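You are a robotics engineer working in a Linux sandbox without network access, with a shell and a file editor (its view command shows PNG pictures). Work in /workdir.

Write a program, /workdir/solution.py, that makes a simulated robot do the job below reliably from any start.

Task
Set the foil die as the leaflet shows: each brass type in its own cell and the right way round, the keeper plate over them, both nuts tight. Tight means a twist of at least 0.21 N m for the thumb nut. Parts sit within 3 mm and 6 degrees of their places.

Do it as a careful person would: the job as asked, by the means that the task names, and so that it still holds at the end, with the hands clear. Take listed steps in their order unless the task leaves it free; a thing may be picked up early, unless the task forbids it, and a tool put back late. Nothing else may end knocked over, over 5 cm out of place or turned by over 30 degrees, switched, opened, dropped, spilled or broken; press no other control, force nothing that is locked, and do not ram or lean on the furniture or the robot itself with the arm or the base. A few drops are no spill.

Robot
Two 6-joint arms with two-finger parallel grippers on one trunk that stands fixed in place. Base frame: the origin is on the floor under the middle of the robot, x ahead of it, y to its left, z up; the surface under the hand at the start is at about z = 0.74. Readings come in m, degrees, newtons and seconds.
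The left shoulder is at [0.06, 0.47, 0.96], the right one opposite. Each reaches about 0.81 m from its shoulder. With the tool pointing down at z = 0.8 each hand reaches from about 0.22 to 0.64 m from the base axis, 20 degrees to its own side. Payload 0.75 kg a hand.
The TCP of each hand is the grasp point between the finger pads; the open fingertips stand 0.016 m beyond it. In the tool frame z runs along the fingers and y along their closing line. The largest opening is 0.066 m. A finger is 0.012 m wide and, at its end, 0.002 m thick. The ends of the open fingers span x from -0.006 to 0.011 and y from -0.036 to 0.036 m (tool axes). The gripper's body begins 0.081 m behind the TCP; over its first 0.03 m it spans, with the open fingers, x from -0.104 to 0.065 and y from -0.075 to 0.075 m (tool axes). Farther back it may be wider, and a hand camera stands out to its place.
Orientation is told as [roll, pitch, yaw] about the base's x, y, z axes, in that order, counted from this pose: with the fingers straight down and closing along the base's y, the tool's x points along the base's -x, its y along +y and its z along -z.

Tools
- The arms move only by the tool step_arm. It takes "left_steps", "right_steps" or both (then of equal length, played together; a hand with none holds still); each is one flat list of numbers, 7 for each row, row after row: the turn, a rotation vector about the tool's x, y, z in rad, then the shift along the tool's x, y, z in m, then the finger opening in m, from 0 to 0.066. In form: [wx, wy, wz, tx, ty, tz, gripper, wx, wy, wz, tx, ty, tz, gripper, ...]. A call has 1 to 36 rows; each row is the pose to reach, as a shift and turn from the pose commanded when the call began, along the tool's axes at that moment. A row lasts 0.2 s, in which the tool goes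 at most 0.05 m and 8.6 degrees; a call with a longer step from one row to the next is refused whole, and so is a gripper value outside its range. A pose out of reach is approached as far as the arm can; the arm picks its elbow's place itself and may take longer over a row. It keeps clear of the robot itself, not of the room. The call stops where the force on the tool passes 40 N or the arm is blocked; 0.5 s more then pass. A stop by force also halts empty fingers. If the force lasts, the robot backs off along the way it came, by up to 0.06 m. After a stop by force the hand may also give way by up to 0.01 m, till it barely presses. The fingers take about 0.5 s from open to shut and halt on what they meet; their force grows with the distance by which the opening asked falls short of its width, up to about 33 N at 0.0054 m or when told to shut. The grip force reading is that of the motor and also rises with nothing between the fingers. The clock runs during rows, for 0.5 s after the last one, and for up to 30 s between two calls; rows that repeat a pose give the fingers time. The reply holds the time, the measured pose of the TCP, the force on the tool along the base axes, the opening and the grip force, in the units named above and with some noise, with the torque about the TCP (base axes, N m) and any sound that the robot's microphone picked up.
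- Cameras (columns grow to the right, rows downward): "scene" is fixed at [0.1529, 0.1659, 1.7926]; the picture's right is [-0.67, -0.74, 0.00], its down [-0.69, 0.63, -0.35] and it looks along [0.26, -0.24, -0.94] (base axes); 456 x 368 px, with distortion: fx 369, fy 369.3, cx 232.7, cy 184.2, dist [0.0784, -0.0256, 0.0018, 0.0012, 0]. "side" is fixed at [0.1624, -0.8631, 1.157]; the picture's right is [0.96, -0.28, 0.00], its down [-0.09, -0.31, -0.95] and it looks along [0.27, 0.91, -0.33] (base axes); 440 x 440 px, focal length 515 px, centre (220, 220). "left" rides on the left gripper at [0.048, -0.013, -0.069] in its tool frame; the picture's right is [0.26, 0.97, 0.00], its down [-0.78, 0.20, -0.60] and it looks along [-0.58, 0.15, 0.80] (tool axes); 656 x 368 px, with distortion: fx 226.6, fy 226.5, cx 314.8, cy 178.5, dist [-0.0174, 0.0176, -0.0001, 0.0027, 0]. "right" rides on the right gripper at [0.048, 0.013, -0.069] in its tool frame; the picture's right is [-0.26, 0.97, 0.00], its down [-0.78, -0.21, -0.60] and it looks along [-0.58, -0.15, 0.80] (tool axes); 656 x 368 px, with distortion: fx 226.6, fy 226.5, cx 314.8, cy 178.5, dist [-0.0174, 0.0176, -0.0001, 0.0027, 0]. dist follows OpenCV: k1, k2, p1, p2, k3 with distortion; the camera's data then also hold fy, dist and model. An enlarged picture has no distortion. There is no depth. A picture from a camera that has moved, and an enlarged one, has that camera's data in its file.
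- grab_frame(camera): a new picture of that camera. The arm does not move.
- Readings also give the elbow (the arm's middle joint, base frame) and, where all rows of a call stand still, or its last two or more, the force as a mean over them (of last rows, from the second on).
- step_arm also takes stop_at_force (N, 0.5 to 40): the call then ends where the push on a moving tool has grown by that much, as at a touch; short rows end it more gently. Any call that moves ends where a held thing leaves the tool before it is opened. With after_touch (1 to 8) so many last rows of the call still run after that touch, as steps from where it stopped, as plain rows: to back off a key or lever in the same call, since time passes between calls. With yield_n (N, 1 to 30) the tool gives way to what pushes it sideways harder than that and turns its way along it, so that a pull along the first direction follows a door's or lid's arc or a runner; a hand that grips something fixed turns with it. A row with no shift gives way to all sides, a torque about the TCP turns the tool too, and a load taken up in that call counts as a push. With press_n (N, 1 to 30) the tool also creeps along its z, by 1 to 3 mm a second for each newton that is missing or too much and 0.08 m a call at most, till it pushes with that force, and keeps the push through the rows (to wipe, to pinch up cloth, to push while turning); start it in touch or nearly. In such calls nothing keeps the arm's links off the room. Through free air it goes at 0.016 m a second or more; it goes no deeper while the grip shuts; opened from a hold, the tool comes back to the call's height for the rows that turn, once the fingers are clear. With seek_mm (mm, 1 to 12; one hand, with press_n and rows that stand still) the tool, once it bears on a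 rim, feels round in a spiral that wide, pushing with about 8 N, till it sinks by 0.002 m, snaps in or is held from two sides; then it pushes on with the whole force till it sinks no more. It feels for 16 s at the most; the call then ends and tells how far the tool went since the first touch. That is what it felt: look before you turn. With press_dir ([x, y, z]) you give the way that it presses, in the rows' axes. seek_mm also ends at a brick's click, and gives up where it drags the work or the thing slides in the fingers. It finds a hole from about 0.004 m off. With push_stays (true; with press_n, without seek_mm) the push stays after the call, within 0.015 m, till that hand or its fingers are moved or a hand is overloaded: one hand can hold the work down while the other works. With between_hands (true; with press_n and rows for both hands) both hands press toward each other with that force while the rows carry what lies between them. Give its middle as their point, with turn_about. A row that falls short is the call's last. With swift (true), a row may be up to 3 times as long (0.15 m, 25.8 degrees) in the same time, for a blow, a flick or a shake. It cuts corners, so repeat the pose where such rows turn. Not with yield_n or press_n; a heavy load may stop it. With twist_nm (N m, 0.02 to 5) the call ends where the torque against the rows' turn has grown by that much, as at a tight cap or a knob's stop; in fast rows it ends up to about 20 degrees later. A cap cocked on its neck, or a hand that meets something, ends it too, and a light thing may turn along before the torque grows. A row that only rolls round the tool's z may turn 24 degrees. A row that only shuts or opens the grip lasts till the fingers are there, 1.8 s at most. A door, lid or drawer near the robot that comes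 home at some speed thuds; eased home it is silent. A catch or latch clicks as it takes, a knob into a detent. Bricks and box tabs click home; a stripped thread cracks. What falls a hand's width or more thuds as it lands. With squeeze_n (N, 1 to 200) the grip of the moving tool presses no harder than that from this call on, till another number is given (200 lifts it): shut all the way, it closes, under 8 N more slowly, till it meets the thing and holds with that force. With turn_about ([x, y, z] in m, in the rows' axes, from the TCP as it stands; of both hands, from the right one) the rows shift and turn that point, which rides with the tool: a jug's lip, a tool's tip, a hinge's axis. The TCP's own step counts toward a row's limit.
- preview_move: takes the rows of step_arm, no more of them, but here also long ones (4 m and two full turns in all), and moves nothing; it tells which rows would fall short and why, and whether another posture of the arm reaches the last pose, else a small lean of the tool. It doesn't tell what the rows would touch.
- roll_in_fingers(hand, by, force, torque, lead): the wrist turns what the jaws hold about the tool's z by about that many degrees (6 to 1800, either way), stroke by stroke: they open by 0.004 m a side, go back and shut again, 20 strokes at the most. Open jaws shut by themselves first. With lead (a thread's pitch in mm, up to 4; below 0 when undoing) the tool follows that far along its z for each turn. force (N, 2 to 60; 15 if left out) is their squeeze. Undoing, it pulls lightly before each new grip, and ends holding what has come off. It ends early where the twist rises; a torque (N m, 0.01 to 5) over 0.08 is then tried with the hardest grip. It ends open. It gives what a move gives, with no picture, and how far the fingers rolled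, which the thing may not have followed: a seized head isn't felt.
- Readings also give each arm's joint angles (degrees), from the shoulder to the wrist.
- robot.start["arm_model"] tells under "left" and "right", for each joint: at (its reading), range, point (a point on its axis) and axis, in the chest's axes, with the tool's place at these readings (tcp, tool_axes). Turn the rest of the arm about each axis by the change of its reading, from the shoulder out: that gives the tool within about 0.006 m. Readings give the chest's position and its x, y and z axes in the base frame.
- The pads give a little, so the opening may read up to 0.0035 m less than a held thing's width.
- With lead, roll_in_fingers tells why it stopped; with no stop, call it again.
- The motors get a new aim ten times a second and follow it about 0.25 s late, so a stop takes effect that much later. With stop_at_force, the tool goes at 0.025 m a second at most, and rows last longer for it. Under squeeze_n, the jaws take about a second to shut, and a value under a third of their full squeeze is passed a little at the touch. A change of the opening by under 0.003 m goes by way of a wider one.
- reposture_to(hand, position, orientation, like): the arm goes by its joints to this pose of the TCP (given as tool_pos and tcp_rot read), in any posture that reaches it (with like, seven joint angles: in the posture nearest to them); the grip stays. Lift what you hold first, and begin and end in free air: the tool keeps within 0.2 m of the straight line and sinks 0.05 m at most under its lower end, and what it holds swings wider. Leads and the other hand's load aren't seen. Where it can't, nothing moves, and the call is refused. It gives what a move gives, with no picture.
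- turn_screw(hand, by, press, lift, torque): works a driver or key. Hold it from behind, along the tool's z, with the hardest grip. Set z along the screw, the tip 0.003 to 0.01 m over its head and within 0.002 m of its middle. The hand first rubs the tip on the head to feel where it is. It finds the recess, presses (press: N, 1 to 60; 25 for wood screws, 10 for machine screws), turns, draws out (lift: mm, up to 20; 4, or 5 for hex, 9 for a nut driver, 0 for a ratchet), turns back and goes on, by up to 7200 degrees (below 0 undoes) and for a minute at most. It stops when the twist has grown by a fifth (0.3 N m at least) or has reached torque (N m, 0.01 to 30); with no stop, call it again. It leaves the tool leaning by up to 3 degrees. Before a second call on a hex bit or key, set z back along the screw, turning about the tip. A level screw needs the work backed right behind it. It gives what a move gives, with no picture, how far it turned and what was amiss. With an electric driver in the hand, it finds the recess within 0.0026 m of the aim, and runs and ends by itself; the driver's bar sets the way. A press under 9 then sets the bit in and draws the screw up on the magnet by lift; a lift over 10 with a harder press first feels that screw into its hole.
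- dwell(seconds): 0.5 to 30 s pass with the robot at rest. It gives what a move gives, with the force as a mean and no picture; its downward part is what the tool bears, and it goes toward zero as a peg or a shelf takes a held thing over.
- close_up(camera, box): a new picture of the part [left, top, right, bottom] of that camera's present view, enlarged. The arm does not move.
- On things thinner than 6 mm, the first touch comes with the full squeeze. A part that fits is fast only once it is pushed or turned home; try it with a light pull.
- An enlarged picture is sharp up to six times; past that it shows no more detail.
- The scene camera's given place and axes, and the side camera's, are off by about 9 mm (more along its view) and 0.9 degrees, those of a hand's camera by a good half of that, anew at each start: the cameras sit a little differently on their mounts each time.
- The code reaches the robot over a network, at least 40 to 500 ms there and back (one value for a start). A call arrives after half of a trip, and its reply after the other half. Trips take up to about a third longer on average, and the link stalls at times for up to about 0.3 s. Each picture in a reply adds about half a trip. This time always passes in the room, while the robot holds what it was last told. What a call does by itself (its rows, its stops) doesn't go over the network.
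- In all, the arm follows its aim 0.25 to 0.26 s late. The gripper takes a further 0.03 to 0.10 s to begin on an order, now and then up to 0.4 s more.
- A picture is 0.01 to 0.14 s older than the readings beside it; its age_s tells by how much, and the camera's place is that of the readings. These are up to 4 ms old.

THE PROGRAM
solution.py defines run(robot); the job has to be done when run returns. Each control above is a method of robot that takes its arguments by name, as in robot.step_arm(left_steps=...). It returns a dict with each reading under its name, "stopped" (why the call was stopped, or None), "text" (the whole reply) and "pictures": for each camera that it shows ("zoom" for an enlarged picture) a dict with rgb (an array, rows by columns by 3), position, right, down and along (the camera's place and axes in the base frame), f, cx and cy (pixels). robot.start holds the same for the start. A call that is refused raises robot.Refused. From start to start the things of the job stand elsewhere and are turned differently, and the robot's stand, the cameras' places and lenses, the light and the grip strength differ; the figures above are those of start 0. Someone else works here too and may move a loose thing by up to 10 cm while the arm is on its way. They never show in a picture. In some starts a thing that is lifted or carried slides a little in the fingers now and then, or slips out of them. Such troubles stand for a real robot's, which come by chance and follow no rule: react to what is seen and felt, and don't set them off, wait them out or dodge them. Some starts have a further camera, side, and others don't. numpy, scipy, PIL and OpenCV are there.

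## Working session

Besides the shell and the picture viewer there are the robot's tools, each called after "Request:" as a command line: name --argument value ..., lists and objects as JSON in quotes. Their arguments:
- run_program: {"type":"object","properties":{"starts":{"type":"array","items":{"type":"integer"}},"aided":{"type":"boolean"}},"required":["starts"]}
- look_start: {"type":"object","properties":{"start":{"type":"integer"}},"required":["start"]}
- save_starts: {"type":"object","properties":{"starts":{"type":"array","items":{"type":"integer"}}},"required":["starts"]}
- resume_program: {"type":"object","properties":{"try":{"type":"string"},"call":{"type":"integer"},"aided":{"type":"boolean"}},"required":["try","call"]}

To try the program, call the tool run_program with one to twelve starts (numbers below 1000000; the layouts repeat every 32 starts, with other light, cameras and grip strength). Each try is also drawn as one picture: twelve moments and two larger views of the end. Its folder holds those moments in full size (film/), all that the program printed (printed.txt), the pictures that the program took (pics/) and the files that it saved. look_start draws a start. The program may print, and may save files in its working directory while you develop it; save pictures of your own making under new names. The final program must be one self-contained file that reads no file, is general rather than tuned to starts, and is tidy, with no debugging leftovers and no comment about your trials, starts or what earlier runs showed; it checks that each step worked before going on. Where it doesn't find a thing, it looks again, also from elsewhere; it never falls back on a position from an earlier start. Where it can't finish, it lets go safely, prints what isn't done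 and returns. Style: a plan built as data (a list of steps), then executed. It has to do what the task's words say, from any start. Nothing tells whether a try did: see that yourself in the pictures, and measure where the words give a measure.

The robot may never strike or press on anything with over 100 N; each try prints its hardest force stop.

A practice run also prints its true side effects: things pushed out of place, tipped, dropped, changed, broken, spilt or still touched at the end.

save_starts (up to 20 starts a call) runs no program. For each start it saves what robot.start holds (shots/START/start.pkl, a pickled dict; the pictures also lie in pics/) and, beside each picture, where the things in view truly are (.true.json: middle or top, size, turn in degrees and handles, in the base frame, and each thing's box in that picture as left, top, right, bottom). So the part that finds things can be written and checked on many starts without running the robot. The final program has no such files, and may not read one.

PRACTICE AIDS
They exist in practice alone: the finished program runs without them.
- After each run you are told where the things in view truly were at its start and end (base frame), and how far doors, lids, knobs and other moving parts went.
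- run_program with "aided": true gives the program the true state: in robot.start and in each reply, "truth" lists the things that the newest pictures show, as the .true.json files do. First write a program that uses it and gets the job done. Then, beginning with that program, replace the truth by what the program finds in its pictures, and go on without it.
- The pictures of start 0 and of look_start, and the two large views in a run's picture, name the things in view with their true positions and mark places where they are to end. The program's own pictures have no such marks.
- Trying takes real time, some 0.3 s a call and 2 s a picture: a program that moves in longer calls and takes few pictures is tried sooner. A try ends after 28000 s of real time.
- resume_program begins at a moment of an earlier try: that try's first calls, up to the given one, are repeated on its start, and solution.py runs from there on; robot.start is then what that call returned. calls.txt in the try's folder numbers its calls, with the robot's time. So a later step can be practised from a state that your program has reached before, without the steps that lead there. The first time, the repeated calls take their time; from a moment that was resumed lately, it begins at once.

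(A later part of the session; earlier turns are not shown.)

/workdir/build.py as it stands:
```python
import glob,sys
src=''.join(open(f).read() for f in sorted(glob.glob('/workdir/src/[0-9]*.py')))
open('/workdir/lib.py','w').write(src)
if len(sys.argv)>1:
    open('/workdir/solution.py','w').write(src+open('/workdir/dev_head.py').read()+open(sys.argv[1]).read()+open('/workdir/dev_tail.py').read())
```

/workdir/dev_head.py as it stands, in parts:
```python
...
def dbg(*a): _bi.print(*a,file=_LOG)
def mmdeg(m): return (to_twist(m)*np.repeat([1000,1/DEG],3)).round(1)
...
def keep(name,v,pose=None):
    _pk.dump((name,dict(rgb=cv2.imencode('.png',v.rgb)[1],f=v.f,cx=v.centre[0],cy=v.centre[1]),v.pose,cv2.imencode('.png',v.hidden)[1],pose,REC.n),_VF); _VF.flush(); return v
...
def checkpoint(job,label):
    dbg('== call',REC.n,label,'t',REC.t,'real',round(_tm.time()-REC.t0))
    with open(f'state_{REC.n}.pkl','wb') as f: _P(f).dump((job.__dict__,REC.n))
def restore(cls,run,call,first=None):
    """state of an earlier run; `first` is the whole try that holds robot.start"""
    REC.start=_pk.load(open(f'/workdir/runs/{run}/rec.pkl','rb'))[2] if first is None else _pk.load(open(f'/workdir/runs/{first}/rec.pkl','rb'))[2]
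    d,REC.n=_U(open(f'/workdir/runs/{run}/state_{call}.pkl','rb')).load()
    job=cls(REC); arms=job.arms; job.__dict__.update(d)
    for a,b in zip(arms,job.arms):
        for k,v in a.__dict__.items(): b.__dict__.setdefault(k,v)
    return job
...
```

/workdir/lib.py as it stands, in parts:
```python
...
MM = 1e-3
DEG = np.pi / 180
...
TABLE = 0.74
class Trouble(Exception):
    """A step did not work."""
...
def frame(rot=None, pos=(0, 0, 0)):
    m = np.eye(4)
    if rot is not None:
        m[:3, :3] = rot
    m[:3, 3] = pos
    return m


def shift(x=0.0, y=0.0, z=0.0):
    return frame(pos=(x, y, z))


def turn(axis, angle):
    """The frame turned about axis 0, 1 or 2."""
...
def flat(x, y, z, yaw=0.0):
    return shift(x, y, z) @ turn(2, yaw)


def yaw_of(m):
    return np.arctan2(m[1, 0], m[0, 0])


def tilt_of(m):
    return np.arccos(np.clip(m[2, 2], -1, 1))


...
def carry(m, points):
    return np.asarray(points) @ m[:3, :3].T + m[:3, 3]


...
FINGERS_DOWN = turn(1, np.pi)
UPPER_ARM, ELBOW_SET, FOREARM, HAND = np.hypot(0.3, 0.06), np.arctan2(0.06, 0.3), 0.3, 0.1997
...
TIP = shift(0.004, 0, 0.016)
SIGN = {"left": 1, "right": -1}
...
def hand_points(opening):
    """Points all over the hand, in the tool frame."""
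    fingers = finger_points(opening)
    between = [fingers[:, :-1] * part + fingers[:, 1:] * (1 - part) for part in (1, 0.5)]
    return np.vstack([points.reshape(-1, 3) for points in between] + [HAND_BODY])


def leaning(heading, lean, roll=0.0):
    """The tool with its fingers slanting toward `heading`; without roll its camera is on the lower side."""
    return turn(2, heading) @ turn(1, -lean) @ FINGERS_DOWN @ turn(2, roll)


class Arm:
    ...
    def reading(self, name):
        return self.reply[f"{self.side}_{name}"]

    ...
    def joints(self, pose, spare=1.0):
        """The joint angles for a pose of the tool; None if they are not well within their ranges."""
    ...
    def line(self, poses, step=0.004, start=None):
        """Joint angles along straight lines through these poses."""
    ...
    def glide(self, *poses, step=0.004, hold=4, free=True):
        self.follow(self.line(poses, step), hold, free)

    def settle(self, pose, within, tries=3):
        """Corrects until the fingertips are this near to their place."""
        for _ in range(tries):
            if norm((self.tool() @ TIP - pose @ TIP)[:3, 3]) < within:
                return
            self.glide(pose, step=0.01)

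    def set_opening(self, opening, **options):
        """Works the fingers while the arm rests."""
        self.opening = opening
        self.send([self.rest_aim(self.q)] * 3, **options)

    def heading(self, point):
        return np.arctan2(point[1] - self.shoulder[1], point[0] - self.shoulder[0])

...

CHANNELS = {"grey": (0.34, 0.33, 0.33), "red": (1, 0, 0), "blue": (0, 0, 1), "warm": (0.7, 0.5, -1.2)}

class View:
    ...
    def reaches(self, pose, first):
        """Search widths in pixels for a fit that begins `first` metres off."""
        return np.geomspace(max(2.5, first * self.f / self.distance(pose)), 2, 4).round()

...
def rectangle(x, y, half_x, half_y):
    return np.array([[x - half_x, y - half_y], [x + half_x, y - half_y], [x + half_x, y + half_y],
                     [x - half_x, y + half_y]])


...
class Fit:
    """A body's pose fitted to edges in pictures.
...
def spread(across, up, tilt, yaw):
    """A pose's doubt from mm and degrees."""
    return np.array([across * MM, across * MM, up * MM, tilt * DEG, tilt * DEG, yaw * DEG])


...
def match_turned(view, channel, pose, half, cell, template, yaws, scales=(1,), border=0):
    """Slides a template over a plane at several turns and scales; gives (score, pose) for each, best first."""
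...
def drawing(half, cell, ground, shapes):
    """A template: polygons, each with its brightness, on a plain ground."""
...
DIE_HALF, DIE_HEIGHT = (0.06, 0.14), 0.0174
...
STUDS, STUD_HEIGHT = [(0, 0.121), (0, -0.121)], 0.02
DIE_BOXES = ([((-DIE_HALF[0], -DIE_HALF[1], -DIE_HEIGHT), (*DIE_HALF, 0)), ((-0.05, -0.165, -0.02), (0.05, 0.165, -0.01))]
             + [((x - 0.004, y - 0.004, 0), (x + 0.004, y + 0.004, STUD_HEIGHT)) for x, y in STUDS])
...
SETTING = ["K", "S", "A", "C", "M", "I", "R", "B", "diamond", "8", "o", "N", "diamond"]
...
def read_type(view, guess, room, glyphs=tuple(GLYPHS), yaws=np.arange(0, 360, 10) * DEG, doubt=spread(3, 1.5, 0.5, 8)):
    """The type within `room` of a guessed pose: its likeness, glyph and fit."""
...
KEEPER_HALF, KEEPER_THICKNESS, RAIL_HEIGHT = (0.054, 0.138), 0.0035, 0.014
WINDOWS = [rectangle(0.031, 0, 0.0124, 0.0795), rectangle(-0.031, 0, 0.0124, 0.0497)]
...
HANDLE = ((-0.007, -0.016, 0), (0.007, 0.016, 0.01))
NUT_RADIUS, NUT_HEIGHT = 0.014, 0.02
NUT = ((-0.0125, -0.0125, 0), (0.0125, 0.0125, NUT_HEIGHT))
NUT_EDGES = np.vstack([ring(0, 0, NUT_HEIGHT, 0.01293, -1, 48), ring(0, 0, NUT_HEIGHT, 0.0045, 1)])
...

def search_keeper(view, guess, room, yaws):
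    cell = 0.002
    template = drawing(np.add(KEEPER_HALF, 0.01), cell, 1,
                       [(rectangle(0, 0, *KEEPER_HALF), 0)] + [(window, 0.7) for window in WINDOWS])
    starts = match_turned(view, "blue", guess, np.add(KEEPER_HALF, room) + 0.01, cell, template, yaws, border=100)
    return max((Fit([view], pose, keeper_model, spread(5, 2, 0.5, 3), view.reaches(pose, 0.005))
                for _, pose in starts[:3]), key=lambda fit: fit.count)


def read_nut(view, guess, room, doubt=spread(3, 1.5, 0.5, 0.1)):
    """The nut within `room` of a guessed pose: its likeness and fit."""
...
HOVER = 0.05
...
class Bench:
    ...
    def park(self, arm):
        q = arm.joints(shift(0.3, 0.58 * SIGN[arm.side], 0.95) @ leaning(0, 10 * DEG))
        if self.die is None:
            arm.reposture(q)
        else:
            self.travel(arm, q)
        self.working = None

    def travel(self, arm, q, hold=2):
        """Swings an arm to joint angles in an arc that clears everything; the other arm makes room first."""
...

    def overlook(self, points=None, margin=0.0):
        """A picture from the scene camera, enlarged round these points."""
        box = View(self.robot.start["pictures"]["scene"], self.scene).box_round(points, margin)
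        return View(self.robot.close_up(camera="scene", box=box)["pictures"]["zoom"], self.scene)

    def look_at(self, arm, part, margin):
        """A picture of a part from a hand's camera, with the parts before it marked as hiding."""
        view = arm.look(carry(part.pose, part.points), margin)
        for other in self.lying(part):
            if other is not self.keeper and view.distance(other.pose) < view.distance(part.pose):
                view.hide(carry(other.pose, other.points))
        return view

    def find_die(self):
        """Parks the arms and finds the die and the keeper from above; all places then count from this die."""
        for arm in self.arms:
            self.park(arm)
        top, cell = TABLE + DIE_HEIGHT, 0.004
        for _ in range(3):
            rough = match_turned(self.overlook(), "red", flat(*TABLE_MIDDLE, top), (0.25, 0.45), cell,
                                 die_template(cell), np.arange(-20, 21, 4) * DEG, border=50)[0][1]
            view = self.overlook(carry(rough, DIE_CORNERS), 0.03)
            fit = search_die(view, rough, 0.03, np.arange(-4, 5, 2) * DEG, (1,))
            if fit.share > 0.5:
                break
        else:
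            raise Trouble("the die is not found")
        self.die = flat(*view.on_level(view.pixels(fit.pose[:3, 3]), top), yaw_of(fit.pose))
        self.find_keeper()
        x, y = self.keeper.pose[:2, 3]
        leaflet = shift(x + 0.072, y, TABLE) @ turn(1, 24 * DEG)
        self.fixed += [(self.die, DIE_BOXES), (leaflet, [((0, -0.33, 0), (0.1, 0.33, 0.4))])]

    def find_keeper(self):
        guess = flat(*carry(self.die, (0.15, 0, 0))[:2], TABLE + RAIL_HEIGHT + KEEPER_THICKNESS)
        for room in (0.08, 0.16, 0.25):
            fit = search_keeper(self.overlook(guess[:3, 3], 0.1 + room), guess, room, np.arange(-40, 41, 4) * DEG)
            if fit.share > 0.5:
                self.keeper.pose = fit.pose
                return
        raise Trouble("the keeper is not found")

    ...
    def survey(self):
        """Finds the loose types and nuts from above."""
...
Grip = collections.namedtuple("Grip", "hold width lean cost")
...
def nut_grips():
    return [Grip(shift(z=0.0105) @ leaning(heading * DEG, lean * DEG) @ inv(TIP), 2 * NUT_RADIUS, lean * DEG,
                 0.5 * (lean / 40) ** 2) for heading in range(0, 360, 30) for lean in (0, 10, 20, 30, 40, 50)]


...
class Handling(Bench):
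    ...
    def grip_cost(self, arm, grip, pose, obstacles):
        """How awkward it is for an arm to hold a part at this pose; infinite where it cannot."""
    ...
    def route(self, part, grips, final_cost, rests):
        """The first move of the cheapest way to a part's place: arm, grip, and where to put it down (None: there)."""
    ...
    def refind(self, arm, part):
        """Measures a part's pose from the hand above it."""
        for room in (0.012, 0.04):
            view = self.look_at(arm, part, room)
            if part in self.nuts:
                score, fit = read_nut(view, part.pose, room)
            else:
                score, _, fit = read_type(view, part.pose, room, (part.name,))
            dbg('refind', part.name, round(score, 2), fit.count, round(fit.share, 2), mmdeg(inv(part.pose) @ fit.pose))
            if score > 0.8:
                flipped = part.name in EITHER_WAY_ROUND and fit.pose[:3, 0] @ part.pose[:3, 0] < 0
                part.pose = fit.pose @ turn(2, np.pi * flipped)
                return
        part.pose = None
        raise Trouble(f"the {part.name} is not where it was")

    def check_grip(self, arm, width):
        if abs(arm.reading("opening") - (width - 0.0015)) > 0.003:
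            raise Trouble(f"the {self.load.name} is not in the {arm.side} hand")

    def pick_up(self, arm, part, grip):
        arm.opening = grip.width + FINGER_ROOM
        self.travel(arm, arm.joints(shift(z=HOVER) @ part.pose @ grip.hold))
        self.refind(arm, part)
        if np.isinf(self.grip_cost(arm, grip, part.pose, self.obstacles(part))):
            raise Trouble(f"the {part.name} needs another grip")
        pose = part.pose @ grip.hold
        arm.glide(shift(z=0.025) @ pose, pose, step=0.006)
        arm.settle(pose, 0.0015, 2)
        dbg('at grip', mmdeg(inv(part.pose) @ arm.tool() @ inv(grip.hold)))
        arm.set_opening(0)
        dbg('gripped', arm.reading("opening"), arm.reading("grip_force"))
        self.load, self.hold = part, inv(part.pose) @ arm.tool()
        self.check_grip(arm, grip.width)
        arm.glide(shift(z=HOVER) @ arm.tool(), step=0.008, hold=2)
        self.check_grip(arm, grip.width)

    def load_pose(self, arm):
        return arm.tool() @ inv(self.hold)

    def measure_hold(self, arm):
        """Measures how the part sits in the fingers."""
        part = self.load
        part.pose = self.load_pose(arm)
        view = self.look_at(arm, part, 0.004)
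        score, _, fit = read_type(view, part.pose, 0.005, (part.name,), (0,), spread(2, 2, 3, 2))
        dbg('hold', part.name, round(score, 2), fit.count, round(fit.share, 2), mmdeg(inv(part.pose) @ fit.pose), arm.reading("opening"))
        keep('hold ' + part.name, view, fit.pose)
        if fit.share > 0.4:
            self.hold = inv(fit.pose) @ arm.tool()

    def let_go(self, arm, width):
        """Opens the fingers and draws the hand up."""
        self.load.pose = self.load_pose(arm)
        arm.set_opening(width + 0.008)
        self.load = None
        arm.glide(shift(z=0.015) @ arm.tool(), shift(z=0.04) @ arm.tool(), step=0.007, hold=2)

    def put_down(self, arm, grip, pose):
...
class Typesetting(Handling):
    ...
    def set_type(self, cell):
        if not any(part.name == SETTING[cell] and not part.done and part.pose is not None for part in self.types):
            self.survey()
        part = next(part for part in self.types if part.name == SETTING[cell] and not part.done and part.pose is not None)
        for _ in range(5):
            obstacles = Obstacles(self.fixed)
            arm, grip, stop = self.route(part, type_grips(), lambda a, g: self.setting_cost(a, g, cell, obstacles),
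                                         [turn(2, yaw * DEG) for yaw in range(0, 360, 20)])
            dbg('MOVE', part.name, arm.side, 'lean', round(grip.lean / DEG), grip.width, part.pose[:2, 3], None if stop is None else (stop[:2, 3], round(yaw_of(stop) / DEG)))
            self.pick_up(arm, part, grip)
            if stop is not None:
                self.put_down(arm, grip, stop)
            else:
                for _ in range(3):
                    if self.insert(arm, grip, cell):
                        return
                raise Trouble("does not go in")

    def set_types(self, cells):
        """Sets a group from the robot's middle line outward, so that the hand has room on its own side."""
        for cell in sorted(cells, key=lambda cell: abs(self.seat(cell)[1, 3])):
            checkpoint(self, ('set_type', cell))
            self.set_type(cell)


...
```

```bash
cd /workdir && grep -h seated runs/013_start0/log.txt | cut -c1-90; python3 - <<'EOF'
import re
def sub(path,a,b):
    s=open(path).read(); assert s.count(a)==1,(path,a,s.count(a)); open(path,'w').write(s.replace(a,b))
sub('src/30_view.py','''"warm": (0.7, 0.5, -1.2)}''','''"warm": (0.7, 0.5, -1.2),
            "cool": (-1, 0, 1.3)}''')
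sub('src/47_keeper_nut.py','''def search_keeper(view, guess, room, yaws):
    cell = 0.002
    template = drawing(np.add(KEEPER_HALF, 0.01), cell, 1,
                       [(rectangle(0, 0, *KEEPER_HALF), 0)] + [(window, 0.7) for window in WINDOWS])
    starts = match_turned(view, "blue", guess, np.add(KEEPER_HALF, room) + 0.01, cell, template, yaws, border=100)
    return max((Fit([view], pose, keeper_model, spread(5, 2, 0.5, 3), view.reaches(pose, 0.005))
                for _, pose in starts[:3]), key=lambda fit: fit.count)
''','''def search_keeper(view, guess, room, yaws, doubt=spread(5, 5, 1, 3)):
    cell = 0.002
    template = drawing(np.add(KEEPER_HALF, 0.008), cell, 1,
                       [(rectangle(0, 0, *KEEPER_HALF), 0)] + [(window, 0.7) for window in WINDOWS])
    starts = match_turned(view, "cool", guess, np.add(KEEPER_HALF, room) + 0.008, cell, template, yaws, border=80)
    return max((Fit([view], pose, keeper_model, doubt, view.reaches(pose, 0.005)) for _, pose in starts[:3]),
               key=lambda fit: fit.count)
''')
sub('src/60_bench.py','''        self.find_keeper()
        x, y = self.keeper.pose[:2, 3]
        leaflet = shift(x + 0.072, y, TABLE) @ turn(1, 24 * DEG)
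        self.fixed += [(self.die, DIE_BOXES), (leaflet, [((0, -0.33, 0), (0.1, 0.33, 0.4))])]
''','''        self.scene = frame(pos=(self.die - fit.pose)[:3, 3]) @ self.scene
        self.find_keeper()
        x, y = self.keeper.pose[:2, 3]
        leaflet = shift(x + 0.072, y, TABLE) @ turn(1, 24 * DEG)
        self.fixed += [(self.die, DIE_BOXES), (leaflet, [((0, -0.33, 0), (0.1, 0.33, 0.4))]),
                       (flat(x, y, TABLE, yaw_of(self.keeper.pose)), [RACK])]
''')
sub('src/60_bench.py','''            fit = search_keeper(self.overlook(guess[:3, 3], 0.1 + room), guess, room, np.arange(-40, 41, 4) * DEG)
            if fit.share > 0.5:
''','''            rough = search_keeper(self.overlook(guess[:3, 3], 0.1 + room), guess, room, np.arange(-40, 41, 4) * DEG).pose
            fit = search_keeper(self.overlook(carry(rough, self.keeper.points), 0.015), rough, 0.012, (-0.03, 0, 0.03))
            dbg('find keeper', fit.count, round(fit.share, 2), mmdeg(fit.pose))
            if fit.share > 0.4:
''')
sub('src/47_keeper_nut.py','''NUT_RADIUS, NUT_HEIGHT = 0.014, 0.02
''','''RACK = ((-0.058, -0.106, 0), (0.058, 0.106, RAIL_HEIGHT))
KEEPER_WEIGHT = 2.3
NUT_RADIUS, NUT_HEIGHT, PITCH = 0.014, 0.02, 0.00125
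''')
sub('src/70_types.py','''        score, _, fit = read_type(view, part.pose, 0.005, (part.name,), (0,), spread(2, 2, 3, 2))
        dbg('hold\'''','''        if part is self.keeper:
            score, fit = 0, Fit([view], part.pose, keeper_model, spread(2, 2, 2, 1), (12, 8, 5, 3, 2))
        elif part in self.nuts:
            score, fit = read_nut(view, part.pose, 0.005, spread(2, 2, 3, 0.1))
        else:
            score, _, fit = read_type(view, part.pose, 0.005, (part.name,), (0,), spread(2, 2, 3, 2))
        dbg('hold\'''')
sub('src/70_types.py','''        for room in (0.012, 0.04):
            view = self.look_at(arm, part, room)
            if part in self.nuts:''','''        for room in (0.012, 0.04):
            view = self.look_at(arm, part, room)
            if part is self.keeper:
                fit = Fit([view], part.pose, keeper_model, spread(4, 2, 0.5, 2), (12, 8, 5, 3, 2))
                score = 2 * fit.share
            elif part in self.nuts:''')
sub('src/70_types.py','''            if score > 0.8:
                flipped''','''            keep('refind ' + part.name, view, fit.pose)
            if score > 0.8:
                flipped''')
sub('src/70_types.py','''        self.check_grip(arm, grip.width)
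        arm.glide(shift(z=HOVER)''','''        self.check_grip(arm, grip.width)
        arm.weight = KEEPER_WEIGHT * (part is self.keeper)
        arm.glide(shift(z=HOVER)''')
sub('src/70_types.py','''        arm.set_opening(width + 0.008)
        self.load = None
''','''        arm.set_opening(width + 0.008)
        self.load, arm.weight = None, 0
''')
EOF
cat > src/80_keeper.py <<'EOF'
# ---------------------------------------------------------------- the keeper

def keeper_grips():
    """Ways to hold the keeper by the ends of its handle."""
    return [Grip(shift(z=0.005) @ leaning(0, lean * DEG) @ inv(TIP), 0.032, lean * DEG, (lean / 40) ** 2)
            for lean in (18, 24, 30, 34, 38, 42, 45)]


# Where to aim, in mm, try after try, when something is to go over a stud.
SEARCH = [(0, 0), (-2, 0), (0, 2), (0, -2), (2, 0), (-2.5, 2.5), (-2.5, -2.5), (2.5, 2.5), (2.5, -2.5), (-4, 0)]


class Covering(Typesetting):
    def keeper_seat(self):
        return self.die @ shift(z=KEEPER_THICKNESS)

    def draw_keeper(self, arm, depth):
        """Hooks the shut fingers into the short window and slides the keeper toward the arm, clear of the die."""
        keeper, sign = self.keeper, SIGN[arm.side]

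        def tool(x, y, z):
            tip = carry(keeper.pose, (x, y * sign, z))
            return frame(pos=tip) @ leaning(arm.heading(tip), lean) @ inv(TIP)

        def awkward(pull):
            pose = keeper.pose @ shift(-pull[0], pull[1] * sign)
            wrist = carry(pose @ keeper_grips()[-2].hold, (0, 0, -HAND))
            gap = carry(inv(self.die) @ pose, keeper.points)[:, 0].min() - DIE_HALF[0]
            return (8 * max(0, norm(wrist - arm.shoulder) - 0.593) + 20 * max(0, 0.004 - gap) + pull[0] + 1.5 * pull[1]
                    + 8 * max(0, 0.012 - sum(pull)))

        for lean in np.arange(0, 46, 3) * DEG:
            if arm.joints(tool(-0.026, 0, 0.04), 1.6) is not None:
                break
        arm.opening = 0.04
        self.travel(arm, arm.line([tool(-0.026, 0.02, 0.05)], start=tool(-0.026, 0.02, 0.05))[0])
        self.refind(arm, keeper)
        back, aside = min(itertools.product(np.arange(0, 0.05, 0.002), np.arange(0, 0.044, 0.002)), key=awkward)
        y = min(0.042, 0.043 * aside / max(back, 0.001))
        dbg('draw lean', lean / DEG, 'pull', back, aside, y)
        arm.opening = 0
        arm.glide(tool(-0.027, 0.8 * y, 0.02), tool(-0.027, 0.8 * y, -depth))
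        dbg('hooked', mmdeg(inv(keeper.pose) @ arm.tool() @ TIP), arm.reading("contact_force"))
        arm.glide(tool(-0.034, y, -depth - 0.001), tool(-0.035 - back, y + aside, -depth - 0.002), step=0.003, free=False)
        dbg('drawn', mmdeg(inv(keeper.pose) @ arm.tool() @ TIP), arm.reading("contact_force"))
        arm.glide(*(tool(-0.03 - back, 0.9 * y + aside, z) for z in (0, 0.05)), step=0.006, hold=2)
        self.park(arm)
        self.find_keeper()

    def take_keeper(self):
        """Picks the keeper up, after drawing it into reach if need be; gives the arm and the grip."""
        for depth in (0.006, 0.006, 0.003, 0.007, 0.003):
            obstacles, over_die = self.obstacles(self.keeper), shift(z=0.01) @ self.keeper_seat()
            cost, arm, grip = min(((grip.cost + sum(self.grip_cost(arm, grip, pose, obstacles)
                                                    for pose in (self.keeper.pose, over_die)), arm, grip)
                                   for arm in self.arms for grip in keeper_grips()), key=lambda option: option[0])
            if np.isfinite(cost):
                dbg('KEEPER', arm.side, 'lean', round(grip.lean / DEG), cost)
                self.pick_up(arm, self.keeper, grip)
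                return arm, grip
            self.draw_keeper(min(self.arms, key=lambda arm: norm(arm.shoulder - self.keeper.pose[:3, 3])), depth)
        raise Trouble("the keeper does not come into reach")

    def slip_over_studs(self, arm, aim):
        """Feels one hole onto its stud, swings the other over the second stud, and lowers; False if it hangs."""
        sign = SIGN[arm.side]
        stud = self.keeper_seat() @ shift(0, sign * STUDS[0][1], STUD_HEIGHT)
        start = stud @ shift((aim[0] - 0.6) * MM, sign * (aim[1] + 0.4) * MM)

        def tool(z, slant=0.0, swing=0.0, x=0.0, y=0.0):
            return (start @ flat(x * MM, y * MM, z * MM, sign * swing * DEG) @ turn(0, -sign * slant * DEG)
                    @ shift(y=-sign * STUDS[0][1]) @ self.hold)

        def sunk():
            """How far each hole lies below the studs' tops."""
            holes = carry(inv(stud) @ self.load_pose(arm), [(0, sign * y, 0) for _, y in STUDS])
            dbg('  holes', holes[0] * 1000, holes[1] * 1000 + (0, sign * 242, 0))
            return -holes[:, 2]

        arm.glide(tool(4, 2.5))
        arm.settle(tool(4, 2.5), 0.001, 2)
        circle = [tool(-4.5, 2.5, x=2.5 * np.cos(a), y=2.5 * np.sin(a)) for a in np.arange(9) * np.pi / 4]
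        arm.glide(tool(-4.5, 2.5), *circle, tool(-5.5, 2.5), step=0.003, free=False)
        if sunk()[0] > 0.002:
            start = stud
            for swing in (1, -1.4):
                arm.glide(tool(-5, 1, -1.2 * swing), tool(-6, 0, -1.2 * swing), tool(-7, 0, 2 * swing),
                          tool(-8, 0, -3 * swing), tool(-9), step=0.0012, free=False)
                arm.glide(tool(-12), step=0.002, free=False)
                if sunk().min() > 0.007:
                    return True
                arm.glide(tool(-4, 2.5), step=0.002, free=False)
        arm.glide(tool(14), step=0.003, free=False)
        return False

    def lay_keeper(self):
        arm, grip = self.take_keeper()
        seat = self.keeper_seat()
        arm.glide(shift(z=STUD_HEIGHT + 0.02) @ seat @ self.hold, step=0.012)
        for aim in SEARCH:
            self.measure_hold(arm)
            if self.slip_over_studs(arm, aim):
                break
        else:
            raise Trouble("the keeper does not go over the studs")
        obstacles, hand = self.obstacles(), hand_points(grip.width + 0.008)
        drop = next((z for z in np.arange(1, 8) * MM if obstacles.gap(carry(shift(z=z) @ seat @ self.hold, hand)) > 0.002), 0.008)
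        arm.glide(shift(z=drop) @ seat @ self.hold, step=0.002, free=False)
        dbg('release', drop, mmdeg(inv(seat) @ self.load_pose(arm)))
        self.let_go(arm, grip.width)
        self.keeper.pose = seat
        self.travel(arm, self.stand(arm, seat[:3, 3], 0.17, 45 * DEG))
        view = self.look_at(arm, self.keeper, 0)
        fit = Fit([view], seat, keeper_model, spread(2, 5, 2, 1), (12, 8, 5, 3, 2))
        keep('laid keeper', view, fit.pose)
        dbg('laid', fit.count, round(fit.share, 2), mmdeg(inv(seat) @ fit.pose))
        self.keeper.done = True


EOF
cat > src/85_nuts.py <<'EOF'
# ---------------------------------------------------------------- the nuts

LEAD_IN = 0.0074
TIGHT = 0.3


class Fastening(Covering):
    def stud_top(self, stud):
        return self.die @ shift(*STUDS[stud], STUD_HEIGHT)

    def over_stud(self, arm, grip, stud, obstacles):
        """The cost of holding a nut on a stud with this grip, and the nut's best turn there."""
        return min((grip.cost / 2 + self.grip_cost(arm, grip, self.stud_top(stud) @ flat(0, 0, -LEAD_IN, yaw), obstacles), yaw)
                   for yaw in np.arange(0, 360, 30) * DEG)

    def slip_on_stud(self, arm, grip, stud):
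        _, yaw = self.over_stud(arm, grip, stud, self.obstacles())
        top = self.stud_top(stud)

        def tool(x, y, z):
            return top @ flat(x * MM, y * MM, z * MM, yaw) @ self.hold

        self.travel(arm, arm.joints(tool(0, 0, 25), 0))
        for x, y in SEARCH:
            self.measure_hold(arm)
            arm.glide(tool(x, y, 3))
            arm.settle(tool(x, y, 3), 0.0008, 2)
            dbg('  above', mmdeg(inv(top) @ self.load_pose(arm))[:3])
            circle = [tool(x + 1.5 * np.cos(a), y + 1.5 * np.sin(a), -3) for a in np.arange(7) * np.pi / 3]
            arm.glide(tool(x, y, -2), *circle, tool(x, y, -7), step=0.002, free=False)
            dbg('  down ', mmdeg(inv(top) @ self.load_pose(arm))[:3])
            if (inv(top) @ self.load_pose(arm))[2, 3] < -0.0035:
                nut = self.load
                self.let_go(arm, grip.width)
                nut.pose = top @ shift(z=-LEAD_IN)
                self.measure_nut(arm, nut, stud)
                nut.done = True
                return
            arm.glide(tool(x, y, 15), free=False)
        raise Trouble("the nut does not go on its stud")

    def start_nut(self, stud):
        """Puts the nearest loose nut on a stud."""
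        top = self.stud_top(stud)
        for _ in range(4):
            loose = [nut for nut in self.nuts if not nut.done and nut.pose is not None]
            if not loose:
                raise Trouble("a nut is not found")
            nut = min(loose, key=lambda nut: norm(nut.pose[:3, 3] - top[:3, 3]))
            obstacles = self.obstacles(nut)
            costs = {(arm, grip.lean): self.over_stud(arm, grip, stud, obstacles)[0]
                     for arm in self.arms for grip in nut_grips() if abs(yaw_of(grip.hold)) > 179 * DEG}
            arm, grip, stop = self.route(nut, nut_grips(), lambda arm, grip: costs[arm, grip.lean], [np.eye(4)])
            dbg('MOVE nut', arm.side, 'lean', round(grip.lean / DEG), nut.pose[:2, 3], None if stop is None else stop[:2, 3])
            self.pick_up(arm, nut, grip)
            if stop is None:
                return self.slip_on_stud(arm, grip, stud)
            self.put_down(arm, grip, stop)
        raise Trouble("the nut does not come to its stud")

    def measure_nut(self, arm, nut, stud):
        """Measures how high a nut's sole stands over the keeper."""
        view = self.look_at(arm, nut, 0.008)
        score, fit = read_nut(view, nut.pose, 0.006, spread(0.6, 3, 0.6, 0.1))
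        miss = (inv(self.keeper_seat() @ shift(*STUDS[stud])) @ fit.pose)[:3, 3]
        dbg('  nut', round(score, 2), fit.count, round(fit.share, 2), miss * 1000)
        keep('nut', view, fit.pose)
        if fit.share < 0.4 or norm(miss[:2]) > 0.003:
            raise Trouble("the nut is not seen on its stud")
        nut.pose = self.keeper_seat() @ shift(*STUDS[stud], miss[2])
        return miss[2]

    def plan_strokes(self, nut):
        """The arm, the hold and the turns of the nut, first to last, that make the longest stroke."""
        obstacles, hand, options = self.obstacles(nut), hand_points(0.04), []
        for arm, lean, roll in itertools.product(self.arms, (0, 7, 13, 19, 25, 32), (0, np.pi)):
            hold = shift(z=0.007) @ leaning(0, lean * DEG, roll) @ inv(TIP)
            stroke, last = [], None
            for yaw in np.arange(360, -361, -6) * DEG:
                tool = nut.pose @ turn(2, yaw) @ hold
                q = arm.joints(tool, 1.2)
                if q is not None and obstacles.gap(carry(shift(z=-0.008) @ tool, hand)) < 0.002:
                    q = None
                if q is None or last is None or abs(q - last).max() > 20 * DEG:
                    stroke = []
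                stroke, last = stroke + [yaw], q
                options.append((len(stroke) - lean / 5 - roll / 10, arm, hold, stroke))
        _, arm, hold, stroke = max(options, key=lambda option: option[0])
        if len(stroke) < 8:
            raise Trouble("no hand can turn the nut")
        return arm, hold, stroke

    def tighten(self, stud):
        """Runs a nut down stroke by stroke, and turns it until the wrist feels it tight."""
        seat = self.keeper_seat() @ shift(*STUDS[stud])
        nut = next(nut for nut in self.nuts if nut.done and norm(nut.pose[:2, 3] - seat[:2, 3]) < 0.01)
        arm, hold, stroke = self.plan_strokes(nut)
        dbg('STROKES', arm.side, round(tilt_of(hold @ FINGERS_DOWN) / DEG), round(stroke[0] / DEG), round(stroke[-1] / DEG))

        def tool(yaw):
            return nut.pose @ flat(0, 0, PITCH * (yaw - stroke[0]) / (2 * np.pi), yaw) @ hold

        def twist_at(*yaws):
            arm.glide(*map(tool, yaws), step=0.015, hold=2, free=False)
            twist = -np.dot(arm.reading("torque"), arm.tool()[:3, 2])
            dbg('    twist', round(yaws[-1] / DEG), round(twist, 2), mmdeg(inv(nut.pose) @ arm.tool() @ inv(hold))[:3], arm.reading("opening"), arm.reading("grip_force"))
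            return twist

        arm.opening = 0.039
        self.travel(arm, arm.joints(shift(z=0.035) @ tool(stroke[0]), 0))
        height = self.measure_nut(arm, nut, stud)
        for _ in range(int(12 * 2 * np.pi / (stroke[0] - stroke[-1])) + 3):
            arm.glide(tool(stroke[0]), hold=2)
            arm.settle(tool(stroke[0]), 0.002, 1)
            arm.set_opening(0)
            free_run = int((height - 0.0025) / PITCH * 60)
            done, twist, hardest = 0, 0, 0
            while done < len(stroke) - 1 and hardest < TIGHT:
                step = 1 if twist > 0.12 else max(5, free_run - done)
                twist = twist_at(*stroke[done + 1:done + 1 + step])
                done, hardest = min(done + step, len(stroke) - 1), max(hardest, twist)
            arm.set_opening(0.039)
            height = self.measure_nut(arm, nut, stud)
            if hardest >= TIGHT:
                break
            arm.glide(*map(tool, stroke[done::-1]), step=0.015, hold=0)
        arm.glide(shift(z=0.04) @ arm.tool(), step=0.008, hold=2)
        dbg('tight', hardest, height)
        if hardest < TIGHT or height > 0.003:
            raise Trouble("the nut is not tight")


EOF
cat > src/90_plan.py <<'EOF'
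# ---------------------------------------------------------------- the plan

class Job(Fastening):
    def recover(self):
        """Frees the hand, and looks at the bench anew."""
        arm = self.working
        if self.load and arm.reading("opening") > 0.01 and arm.reading("grip_force") > 8:
            raise Trouble("still holding")
        if arm:
            if self.load:
                self.load.pose = None
            self.load, arm.weight = None, 0
            arm.set_opening(max(arm.reading("opening"), 0.03))
            arm.glide(shift(z=0.04) @ arm.tool(), step=0.008, hold=2)
        self.survey()
        keep('recover', self.overlook(self.die[:3, 3], 0.25))
        if not self.keeper.done:
            self.find_keeper()

    def set_cell(self, group, k):
        self.set_type(sorted(group, key=lambda cell: abs(self.seat(cell)[1, 3]))[k])

    def clear_hands(self):
        if self.working:
            self.park(self.working)


GROUPS = ([4, 5, 6, 7], [0, 1, 2, 3], [8, 9, 10, 11, 12])
PLAN = ([("find the die", Job.find_die, ()), ("find the parts", Job.survey, ()),
         ("calibrate the left arm", Job.calibrate, ("left",)), ("calibrate the right arm", Job.calibrate, ("right",))]
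        + [("set a type", Job.set_cell, (group, k)) for group in GROUPS for k in range(len(group))]
        + [("lay the keeper", Job.lay_keeper, ()),
           ("start the left nut", Job.start_nut, (0,)), ("start the right nut", Job.start_nut, (1,)),
           ("tighten the left nut", Job.tighten, (0,)), ("tighten the right nut", Job.tighten, (1,)),
           ("clear the hands", Job.clear_hands, ())])


def execute(job, plan):
    for number, (title, step, arguments) in enumerate(plan):
        for attempt in range(4):
            checkpoint(job, (len(PLAN) - len(plan) + number, title, arguments))
            try:
                step(job, *arguments)
                break
            except Trouble as trouble:
                dbg('TROUBLE', title, trouble)
                print(title, trouble)
                job.recover()
        else:
            print("Not done:", title)
            return
    print("done")
EOF
python3 - <<'EOF'
def sub(path,a,b):
    s=open(path).read(); assert s.count(a)==1,(path,a,s.count(a)); open(path,'w').write(s.replace(a,b))
sub('/workdir/src/60_bench.py','''    def overlook(self''','''    def stand(self, arm, target, distance, slant):
        """The nearest viewpoint on a target with about this slant."""
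        stands = self.stands(arm, target, (distance, distance + 0.06), 0.03)
        if not stands:
            raise Trouble(f"the {arm.side} hand finds no place to look from")
        return min(stands, key=lambda stand: 0.2 * norm(stand[0] - arm.q) + 2 * abs(stand[1] - slant))[0]

    def overlook(self''')
sub('/workdir/src/70_types.py','''        part = next(part for part in self.types if part.name == SETTING[cell] and not part.done and part.pose is not None)
''','''        part = next((part for part in self.types if part.name == SETTING[cell] and not part.done and part.pose is not None), None)
        if part is None:
            raise Trouble(f"the {SETTING[cell]} is not found")
''')
s=open('/workdir/src/70_types.py').read(); i=s.index('    def set_types(self'); open('/workdir/src/70_types.py','w').write(s[:i].rstrip()+'\n\n\n')
EOF
cat > e11.py <<'EOF'
def run(robot):
    job=restore(Job,'014_start0',372,first='013_start0')
    execute(job,PLAN[17:])
EOF
python3 build.py e11.py && python3 -c "
import lib; print(len(lib.PLAN), lib.PLAN[17][0]); print([ (round(lib.yaw_of(g.hold)/lib.DEG),round(g.lean/lib.DEG)) for g in lib.nut_grips()][:8])"
```

```text
seated M 0.98 170 0.7 [-0.3  0.3  1.2 -0.4 -0.1  0.1]
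seated I 0.99 69 0.42 [ 0.1 -0.3  1.4 -1.  -0.2 -0.4]
seated R 0.98 126 0.61 [ 0.5  1.4  0.5  1.3 -0.2 -0.1]
seated B 0.99 112 0.53 [ 0.   0.   0.8 -0.1 -0.1 -0.1]
seated S 0.98 104 0.53 [ 0.4 -0.4  1.1 -0.3  0.  -0.1]
seated A 0.98 90 0.47 [-0.5  0.7  1.   0.3  0.2  0.1]
seated K 0.92 110 0.72 [-0.5 -0.1  1.4 -0.1 -0.1  0.2]
seated C 0.99 78 0.59 [ 0.7  0.1  1.3 -0.1 -0.2 -0.8]
seated diamond 0.99 91 0.51 [ 0.3 -0.7  1.2  0.2  0.2 -0. ]
seated 8 0.99 115 0.59 [ 0.4  0.9  1.   0.9  0.1 -0.2]
seated o 0.98 73 0.6 [ 0.7 -0.3  1.6  0.  -0.2  0.3]
seated N 0.99 116 0.52 [ 0.5  1.3  0.2  1.  -0.  -0.2]
23 lay the keeper
[(180, 0), (180, 10), (180, 20), (180, 30), (180, 40), (180, 50), (-150, 0), (-150, 10)]
```

Request:
resume_program --try "014_start0" --call 372

```text
start 0: the program ran to its end; ended at 1702 s after 230 calls; force stops 0; side effects: none; picture: runs/022_start0/film.png
truly, at the start (base frame, m): letter b type middle [0.372, -0.122, 0.754], turned -167.0 degrees; letter r type middle [0.516, 0.156, 0.754], turned 156.0 degrees; letter i type middle [0.562, 0.253, 0.754], turned -106.0 degrees; letter m type middle [0.24, -0.216, 0.754], turned -161.0 degrees; letter c type middle [0.341, 0.047, 0.754], turned 51.0 degrees; letter a type middle [0.393, -0.324, 0.754], turned -10.0 degrees; letter s type middle [0.477, 0.31, 0.754], turned -162.0 degrees; letter k type middle [0.523, -0.333, 0.754], turned 62.0 degrees; diamond type middle [0.411, 0.233, 0.754], turned -119.0 degrees; letter n type middle [0.484, -0.246, 0.754], turned -14.0 degrees; letter o type middle [0.481, 0.218, 0.754], turned -81.0 degrees; figure eight type middle [0.466, -0.298, 0.754], turned -99.0 degrees; diamond type middle [0.577, 0.205, 0.754],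 turned -85.0 degrees; keeper plate middle [0.633, -0.018, 0.761], turned -85.0 degrees; thumb nut middle [0.651, 0.158, 0.75], turned -102.0 degrees; thumb nut middle [0.601, -0.228, 0.75], turned -83.0 degrees
truly, at the end (base frame, m): letter b type middle [0.506, -0.12, 0.764], turned -90.0 degrees; letter r type middle [0.506, -0.1, 0.764], turned -90.0 degrees; letter i type middle [0.506, -0.08, 0.764], turned -90.0 degrees; letter m type middle [0.506, -0.06, 0.764], turned -90.0 degrees; letter c type middle [0.506, -0.04, 0.764], turned -90.0 degrees; letter a type middle [0.506, -0.02, 0.764], turned -90.0 degrees; letter s type middle [0.506, 0.0, 0.764], turned -90.0 degrees; letter k type middle [0.506, 0.02, 0.764], turned -90.0 degrees; diamond type middle [0.444, -0.01, 0.764], turned -90.0 degrees; letter n type middle [0.444, -0.07, 0.764], turned 90.0 degrees; letter o type middle [0.444, -0.05, 0.764], turned -90.0 degrees; figure eight type middle [0.444, -0.031, 0.764], turned -90.0 degrees; diamond type middle [0.444, -0.09, 0.764], turned -90.0 degrees; keeper plate middle [0.476, -0.049, 0.765], turned -90.0 degrees; thumb nut middle [0.475, 0.071, 0.772], turned -143.0 degrees; thumb nut middle [0.475, -0.171, 0.774], turned 44.0 degrees
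tighten the left nut the nut is not seen on its stud
tighten the right nut the nut is not seen on its stud
tighten the right nut the nut is not seen on its stud
tighten the right nut the nut is not seen on its stud
tighten the right nut the nut is not seen on its stud
Not done: tighten the right nut
```

```bash
cd /workdir; cut -c1-150 runs/022_start0/log.txt | grep -v twist | head -120;  grep twist runs/022_start0/log.txt | tail -22
```

```text
== call 372 (17, 'lay the keeper', ()) t 0 real 0
refind keeper 1.33 163 0.66 [ 1.1 -1.  -0.5 -0.1  0.1  0.1]
draw lean 33.0 pull 0.028 0.004 0.006142857142857142
hooked [-26.4  -3.8  -6.5 -45.7 140.7  13.4] [12.4, 10.8, -2.6]
drawn [-60.3  -9.8  -2.7 -46.9 140.1  14.1] [16.2, 11.5, -3.4]
find keeper 209 0.65 [590.6 -13.6 760.2   0.3  -0.    4.4]
KEEPER right lean 42 1.3491256740092572
refind keeper 1.36 148 0.68 [ 1.9 -2.6 -2.8 -0.   0.1  0.5]
at grip [ 0.6  0.  -0.8  0.2  0.1 -0.4]
gripped 0.0315 32.9
hold keeper 0 118 0.6 [-0.6  0.7  1.4 -0.3  0.4 -0.2] 0.0315
  holes [-1.46  0.   -2.67] [-0.39 -0.24  8.14]
  holes [  0.67   0.17 -10.63] [ -1.08   0.16 -11.75]
release 0.002 [-0.3  1.   3.4 -0.3 -0.1  0.3]
laid 87 0.43 [0.7 0.7 1.  0.1 0.3 0. ]
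== call 399 (18, 'start the left nut', (0,)) t 1093.6 real 48
MOVE nut left lean 30 [0.64 0.17] None
refind nut 0.91 62 0.86 [ 0.4  0.8 -0.8  0.1  0.1  0. ]
at grip [ 2.3  0.9  2.8 -0.  -0.3  0.1]
gripped 0.0263 33.3
hold nut 0.78 52 0.8 [ 0.6  1.5 -0.6  1.   0.1 -0. ] 0.0263
  above [-0.5 -0.3  3.2]
  down  [-0.7  0.6 -6.5]
  nut 0.93 59 0.82 [-0.45  1.11  9.22]
== call 416 (19, 'start the right nut', (1,)) t 1141.0 real 75
MOVE nut right lean 0 [ 0.58 -0.22] None
refind nut 0.92 64 0.89 [ 1.1 -0.5  0.2  0.   0.   0. ]
at grip [-1.9 -0.9 -5.1 -0.1  0.1  0.2]
gripped 0.0267 33.2
hold nut 0.74 48 0.75 [-0.4 -0.5  0.4 -0.   0.1  0. ] 0.0267
  above [ 0.1 -0.   2.8]
  down  [-1.2 -0.3 -7.6]
  nut 0.88 56 0.78 [-0.65 -0.07  9.79]
== call 431 (20, 'tighten the left nut', (0,)) t 1184.3 real 100
STROKES left 0 120 -222
  nut 0.91 66 0.92 [ 0.01 -0.74  9.38]
  nut 0.65 43 0.6 [ 0.25 -0.76  8.13]
  nut 0.65 41 0.57 [ 0.43 -0.58  7.09]
  nut 0.61 29 0.4 [ 1.14 -0.91  6.91]
  nut 0.63 33 0.46 [ 1.47 -1.19  5.96]
  nut 0.66 32 0.44 [ 1.23 -0.93  4.77]
  nut 0.64 31 0.43 [ 1.46 -1.04  3.66]
  nut 0.75 19 0.26 [ 1.41 -0.79  3.78]
TROUBLE tighten the left nut the nut is not seen on its stud
spot [652.  94.] nut 0.38 0.0 [651.5  89.5 740. ]
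spot [608.  90.] nut 0.41 0.0 [605.5  86.  740. ]
spot [610.  22.] nut 0.34 0.0 [611.   8. 740.]
spot [566.  88.] nut 0.35 0.0 [564.5  83.  740. ]
spot [ 638. -106.] nut 0.29 0.0 [ 638.54 -108.99  739.99]
spot [618. -78.] nut 0.41 0.0 [617. -83. 740.]
spot [ 578. -110.] nut 0.35 0.0 [ 579.5 -114.5  740. ]
spot [612. -12.] nut 0.34 0.0 [611.5   2.  740. ]
spot [440. 600.] nut 0.38 0.0 [441.5 602.5 740. ]
spot [180. 358.] nut 0.18 0.0 [194. 344. 740.]
spot [396. 570.] nut 0.41 0.0 [404. 562. 740.]
== call 502 (20, 'tighten the left nut', (0,)) t 1430.3 real 243
STROKES left 0 120 -222
  nut 0.89 64 0.89 [ 0.35 -0.97  2.2 ]
  nut 0.63 45 0.62 [-0.09 -0.92  1.51]
tight 0.46006110332484357 0.0015082062886194736
== call 513 (21, 'tighten the right nut', (1,)) t 1461.4 real 260
STROKES right 0 204 -132
  nut 0.86 69 0.96 [ 0.29 -0.28  9.49]
  nut 0.51 42 0.58 [ 0.05 -0.38  8.08]
  nut 0.49 0 0.0 [-0.52 -1.92  8.44]
TROUBLE tighten the right nut the nut is not seen on its stud
spot [652.  94.] nut 0.38 0.0 [651.5  89.5 740. ]
spot [608.  90.] nut 0.41 0.0 [606.09  85.89 740.06]
spot [566.  88.] nut 0.35 0.0 [565.02  82.91 740.01]
spot [610.  24.] nut 0.34 0.0 [608.5  38.  740. ]
spot [ 636. -106.] nut 0.3 0.0 [ 637. -110.  740.]
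spot [618. -76.] nut 0.41 0.0 [617.5 -83.  740. ]
spot [616. -60.] nut 0.35 0.0 [616.5 -74.  740. ]
spot [ 580. -110.] nut 0.35 0.0 [ 579.59 -114.14  739.93]
spot [612. -14.] nut 0.34 0.0 [611.  -0. 740.]
spot [440. 600.] nut 0.39 0.0 [441.5 602.5 740. ]
spot [180. 358.] nut 0.18 0.0 [194. 344. 740.]
== call 542 (21, 'tighten the right nut', (1,)) t 1549.5 real 315
STROKES right 0 204 -132
  nut 0.86 70 0.97 [ 0.14 -0.27  7.24]
  nut 0.46 0 0.0 [-0.3  -2.57  7.46]
TROUBLE tighten the right nut the nut is not seen on its stud
spot [652.  94.] nut 0.38 0.0 [651.5  89.5 740. ]
spot [606.  90.] nut 0.41 0.0 [605.25  85.37 739.99]
spot [610.  24.] nut 0.34 0.0 [611.  10. 740.]
spot [566.  88.] nut 0.35 0.0 [564.5  83.  740. ]
spot [ 636. -106.] nut 0.3 0.0 [ 636.5 -110.   740. ]
spot [ 580. -110.] nut 0.35 0.0 [ 580.25 -113.59  740.03]
spot [616. -60.] nut 0.35 0.0 [616.5 -74.  740. ]
spot [612. -16.] nut 0.34 0.0 [612.5 -20.  740. ]
spot [442. 600.] nut 0.39 0.0 [441.5 602.5 740. ]
spot [180. 358.] nut 0.18 0.0 [194. 344. 740.]
spot [396. 570.] nut 0.41 0.0 [404. 562. 740.]
== call 562 (21, 'tighten the right nut', (1,)) t 1598.7 real 346
STROKES right 0 204 -132
  nut 0.85 72 1.0 [ 0.22 -0.1   6.17]
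  nut 0.43 0 0.0 [-0.78 -2.81  6.38]
TROUBLE tighten the right nut the nut is not seen on its stud
spot [652.  94.] nut 0.37 0.0 [651.5  89.5 740. ]
spot [606.  90.] nut 0.41 0.0 [605.5  86.  740. ]
spot [610.  24.] nut 0.34 0.0 [608.5  38.  740. ]
spot [566.  88.] nut 0.35 0.0 [564.5  83.  740. ]
spot [ 634. -106.] nut 0.3 0.12 [ 619.11 -102.31  739.9 ]
spot [616. -62.] nut 0.36 0.0 [617. -76. 740.]
spot [612. -14.] nut 0.34 0.0 [611.5  -0.  740. ]
spot [ 580. -110.] nut 0.35 0.0 [ 580.04 -114.39  739.99]
spot [440. 600.] nut 0.39 0.0 [441.5 602.5 740. ]
spot [180. 358.] nut 0.18 0.0 [194. 344. 740.]
spot [396. 570.] nut 0.41 0.0 [404. 562. 740.]
== call 582 (21, 'tighten the right nut', (1,)) t 1648.2 real 373
STROKES right 0 204 -132
  nut 0.84 70 0.97 [ 0.32 -0.33  4.93]
  nut 0.4 0 0.0 [-1.33 -3.53  5.14]
TROUBLE tighten the right nut the nut is not seen on its stud
spot [652.  94.] nut 0.38 0.0 [651.5  89.5 740. ]
spot [606.  90.] nut 0.41 0.0 [605.5  86.  740. ]
spot [566.  88.] nut 0.35 0.0 [564.5  83.  740. ]
spot [610.  24.] nut 0.34 0.0 [611.  10. 740.]
spot [ 636. -106.] nut 0.29 0.0 [ 637. -110.  740.]
spot [616. -64.] nut 0.37 0.0 [617. -78. 740.]
    twist -222 0.03 [ 1.1 -1.4 -0.6] 0.0263 32.8
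    twist -222 0.05 [-0.2 -0.2 -1.3] 0.0267 33.2
    twist -222 0.07 [-0.5 -0.2 -1. ] 0.0267 33.0
    twist -222 0.01 [ 0.1 -0.7 -0.1] 0.0263 32.8
    twist -222 0.0 [ 0.1 -0.6 -0.4] 0.0268 32.6
    twist -222 0.03 [ 0.1 -0.7 -0.7] 0.0267 32.9
    twist -210 0.45 [-17.1   8.2  -1. ] 0.0107 33.1
    twist 90 0.23 [-0.4 -0.7 -0.4] 0.0267 33.2
    twist 84 0.16 [-0.7 -0.4 -0.6] 0.0263 32.9
    twist 78 0.46 [-0.2 -0.3 -0.2] 0.0263 32.9
    twist -132 0.02 [-0.  -0.1 -2.1] 0.0263 33.5
    twist -132 0.06 [-0.  -0.2 -2.4] 0.0263 33.2
    twist -132 0.03 [ 0.7  0.7 -0.1] 0.0267 33.2
    twist -132 0.03 [ 0.1 -0.  -1.9] 0.0268 33.2
    twist -132 0.02 [ 0.2  0.3 -0.9] 0.0268 33.3
```

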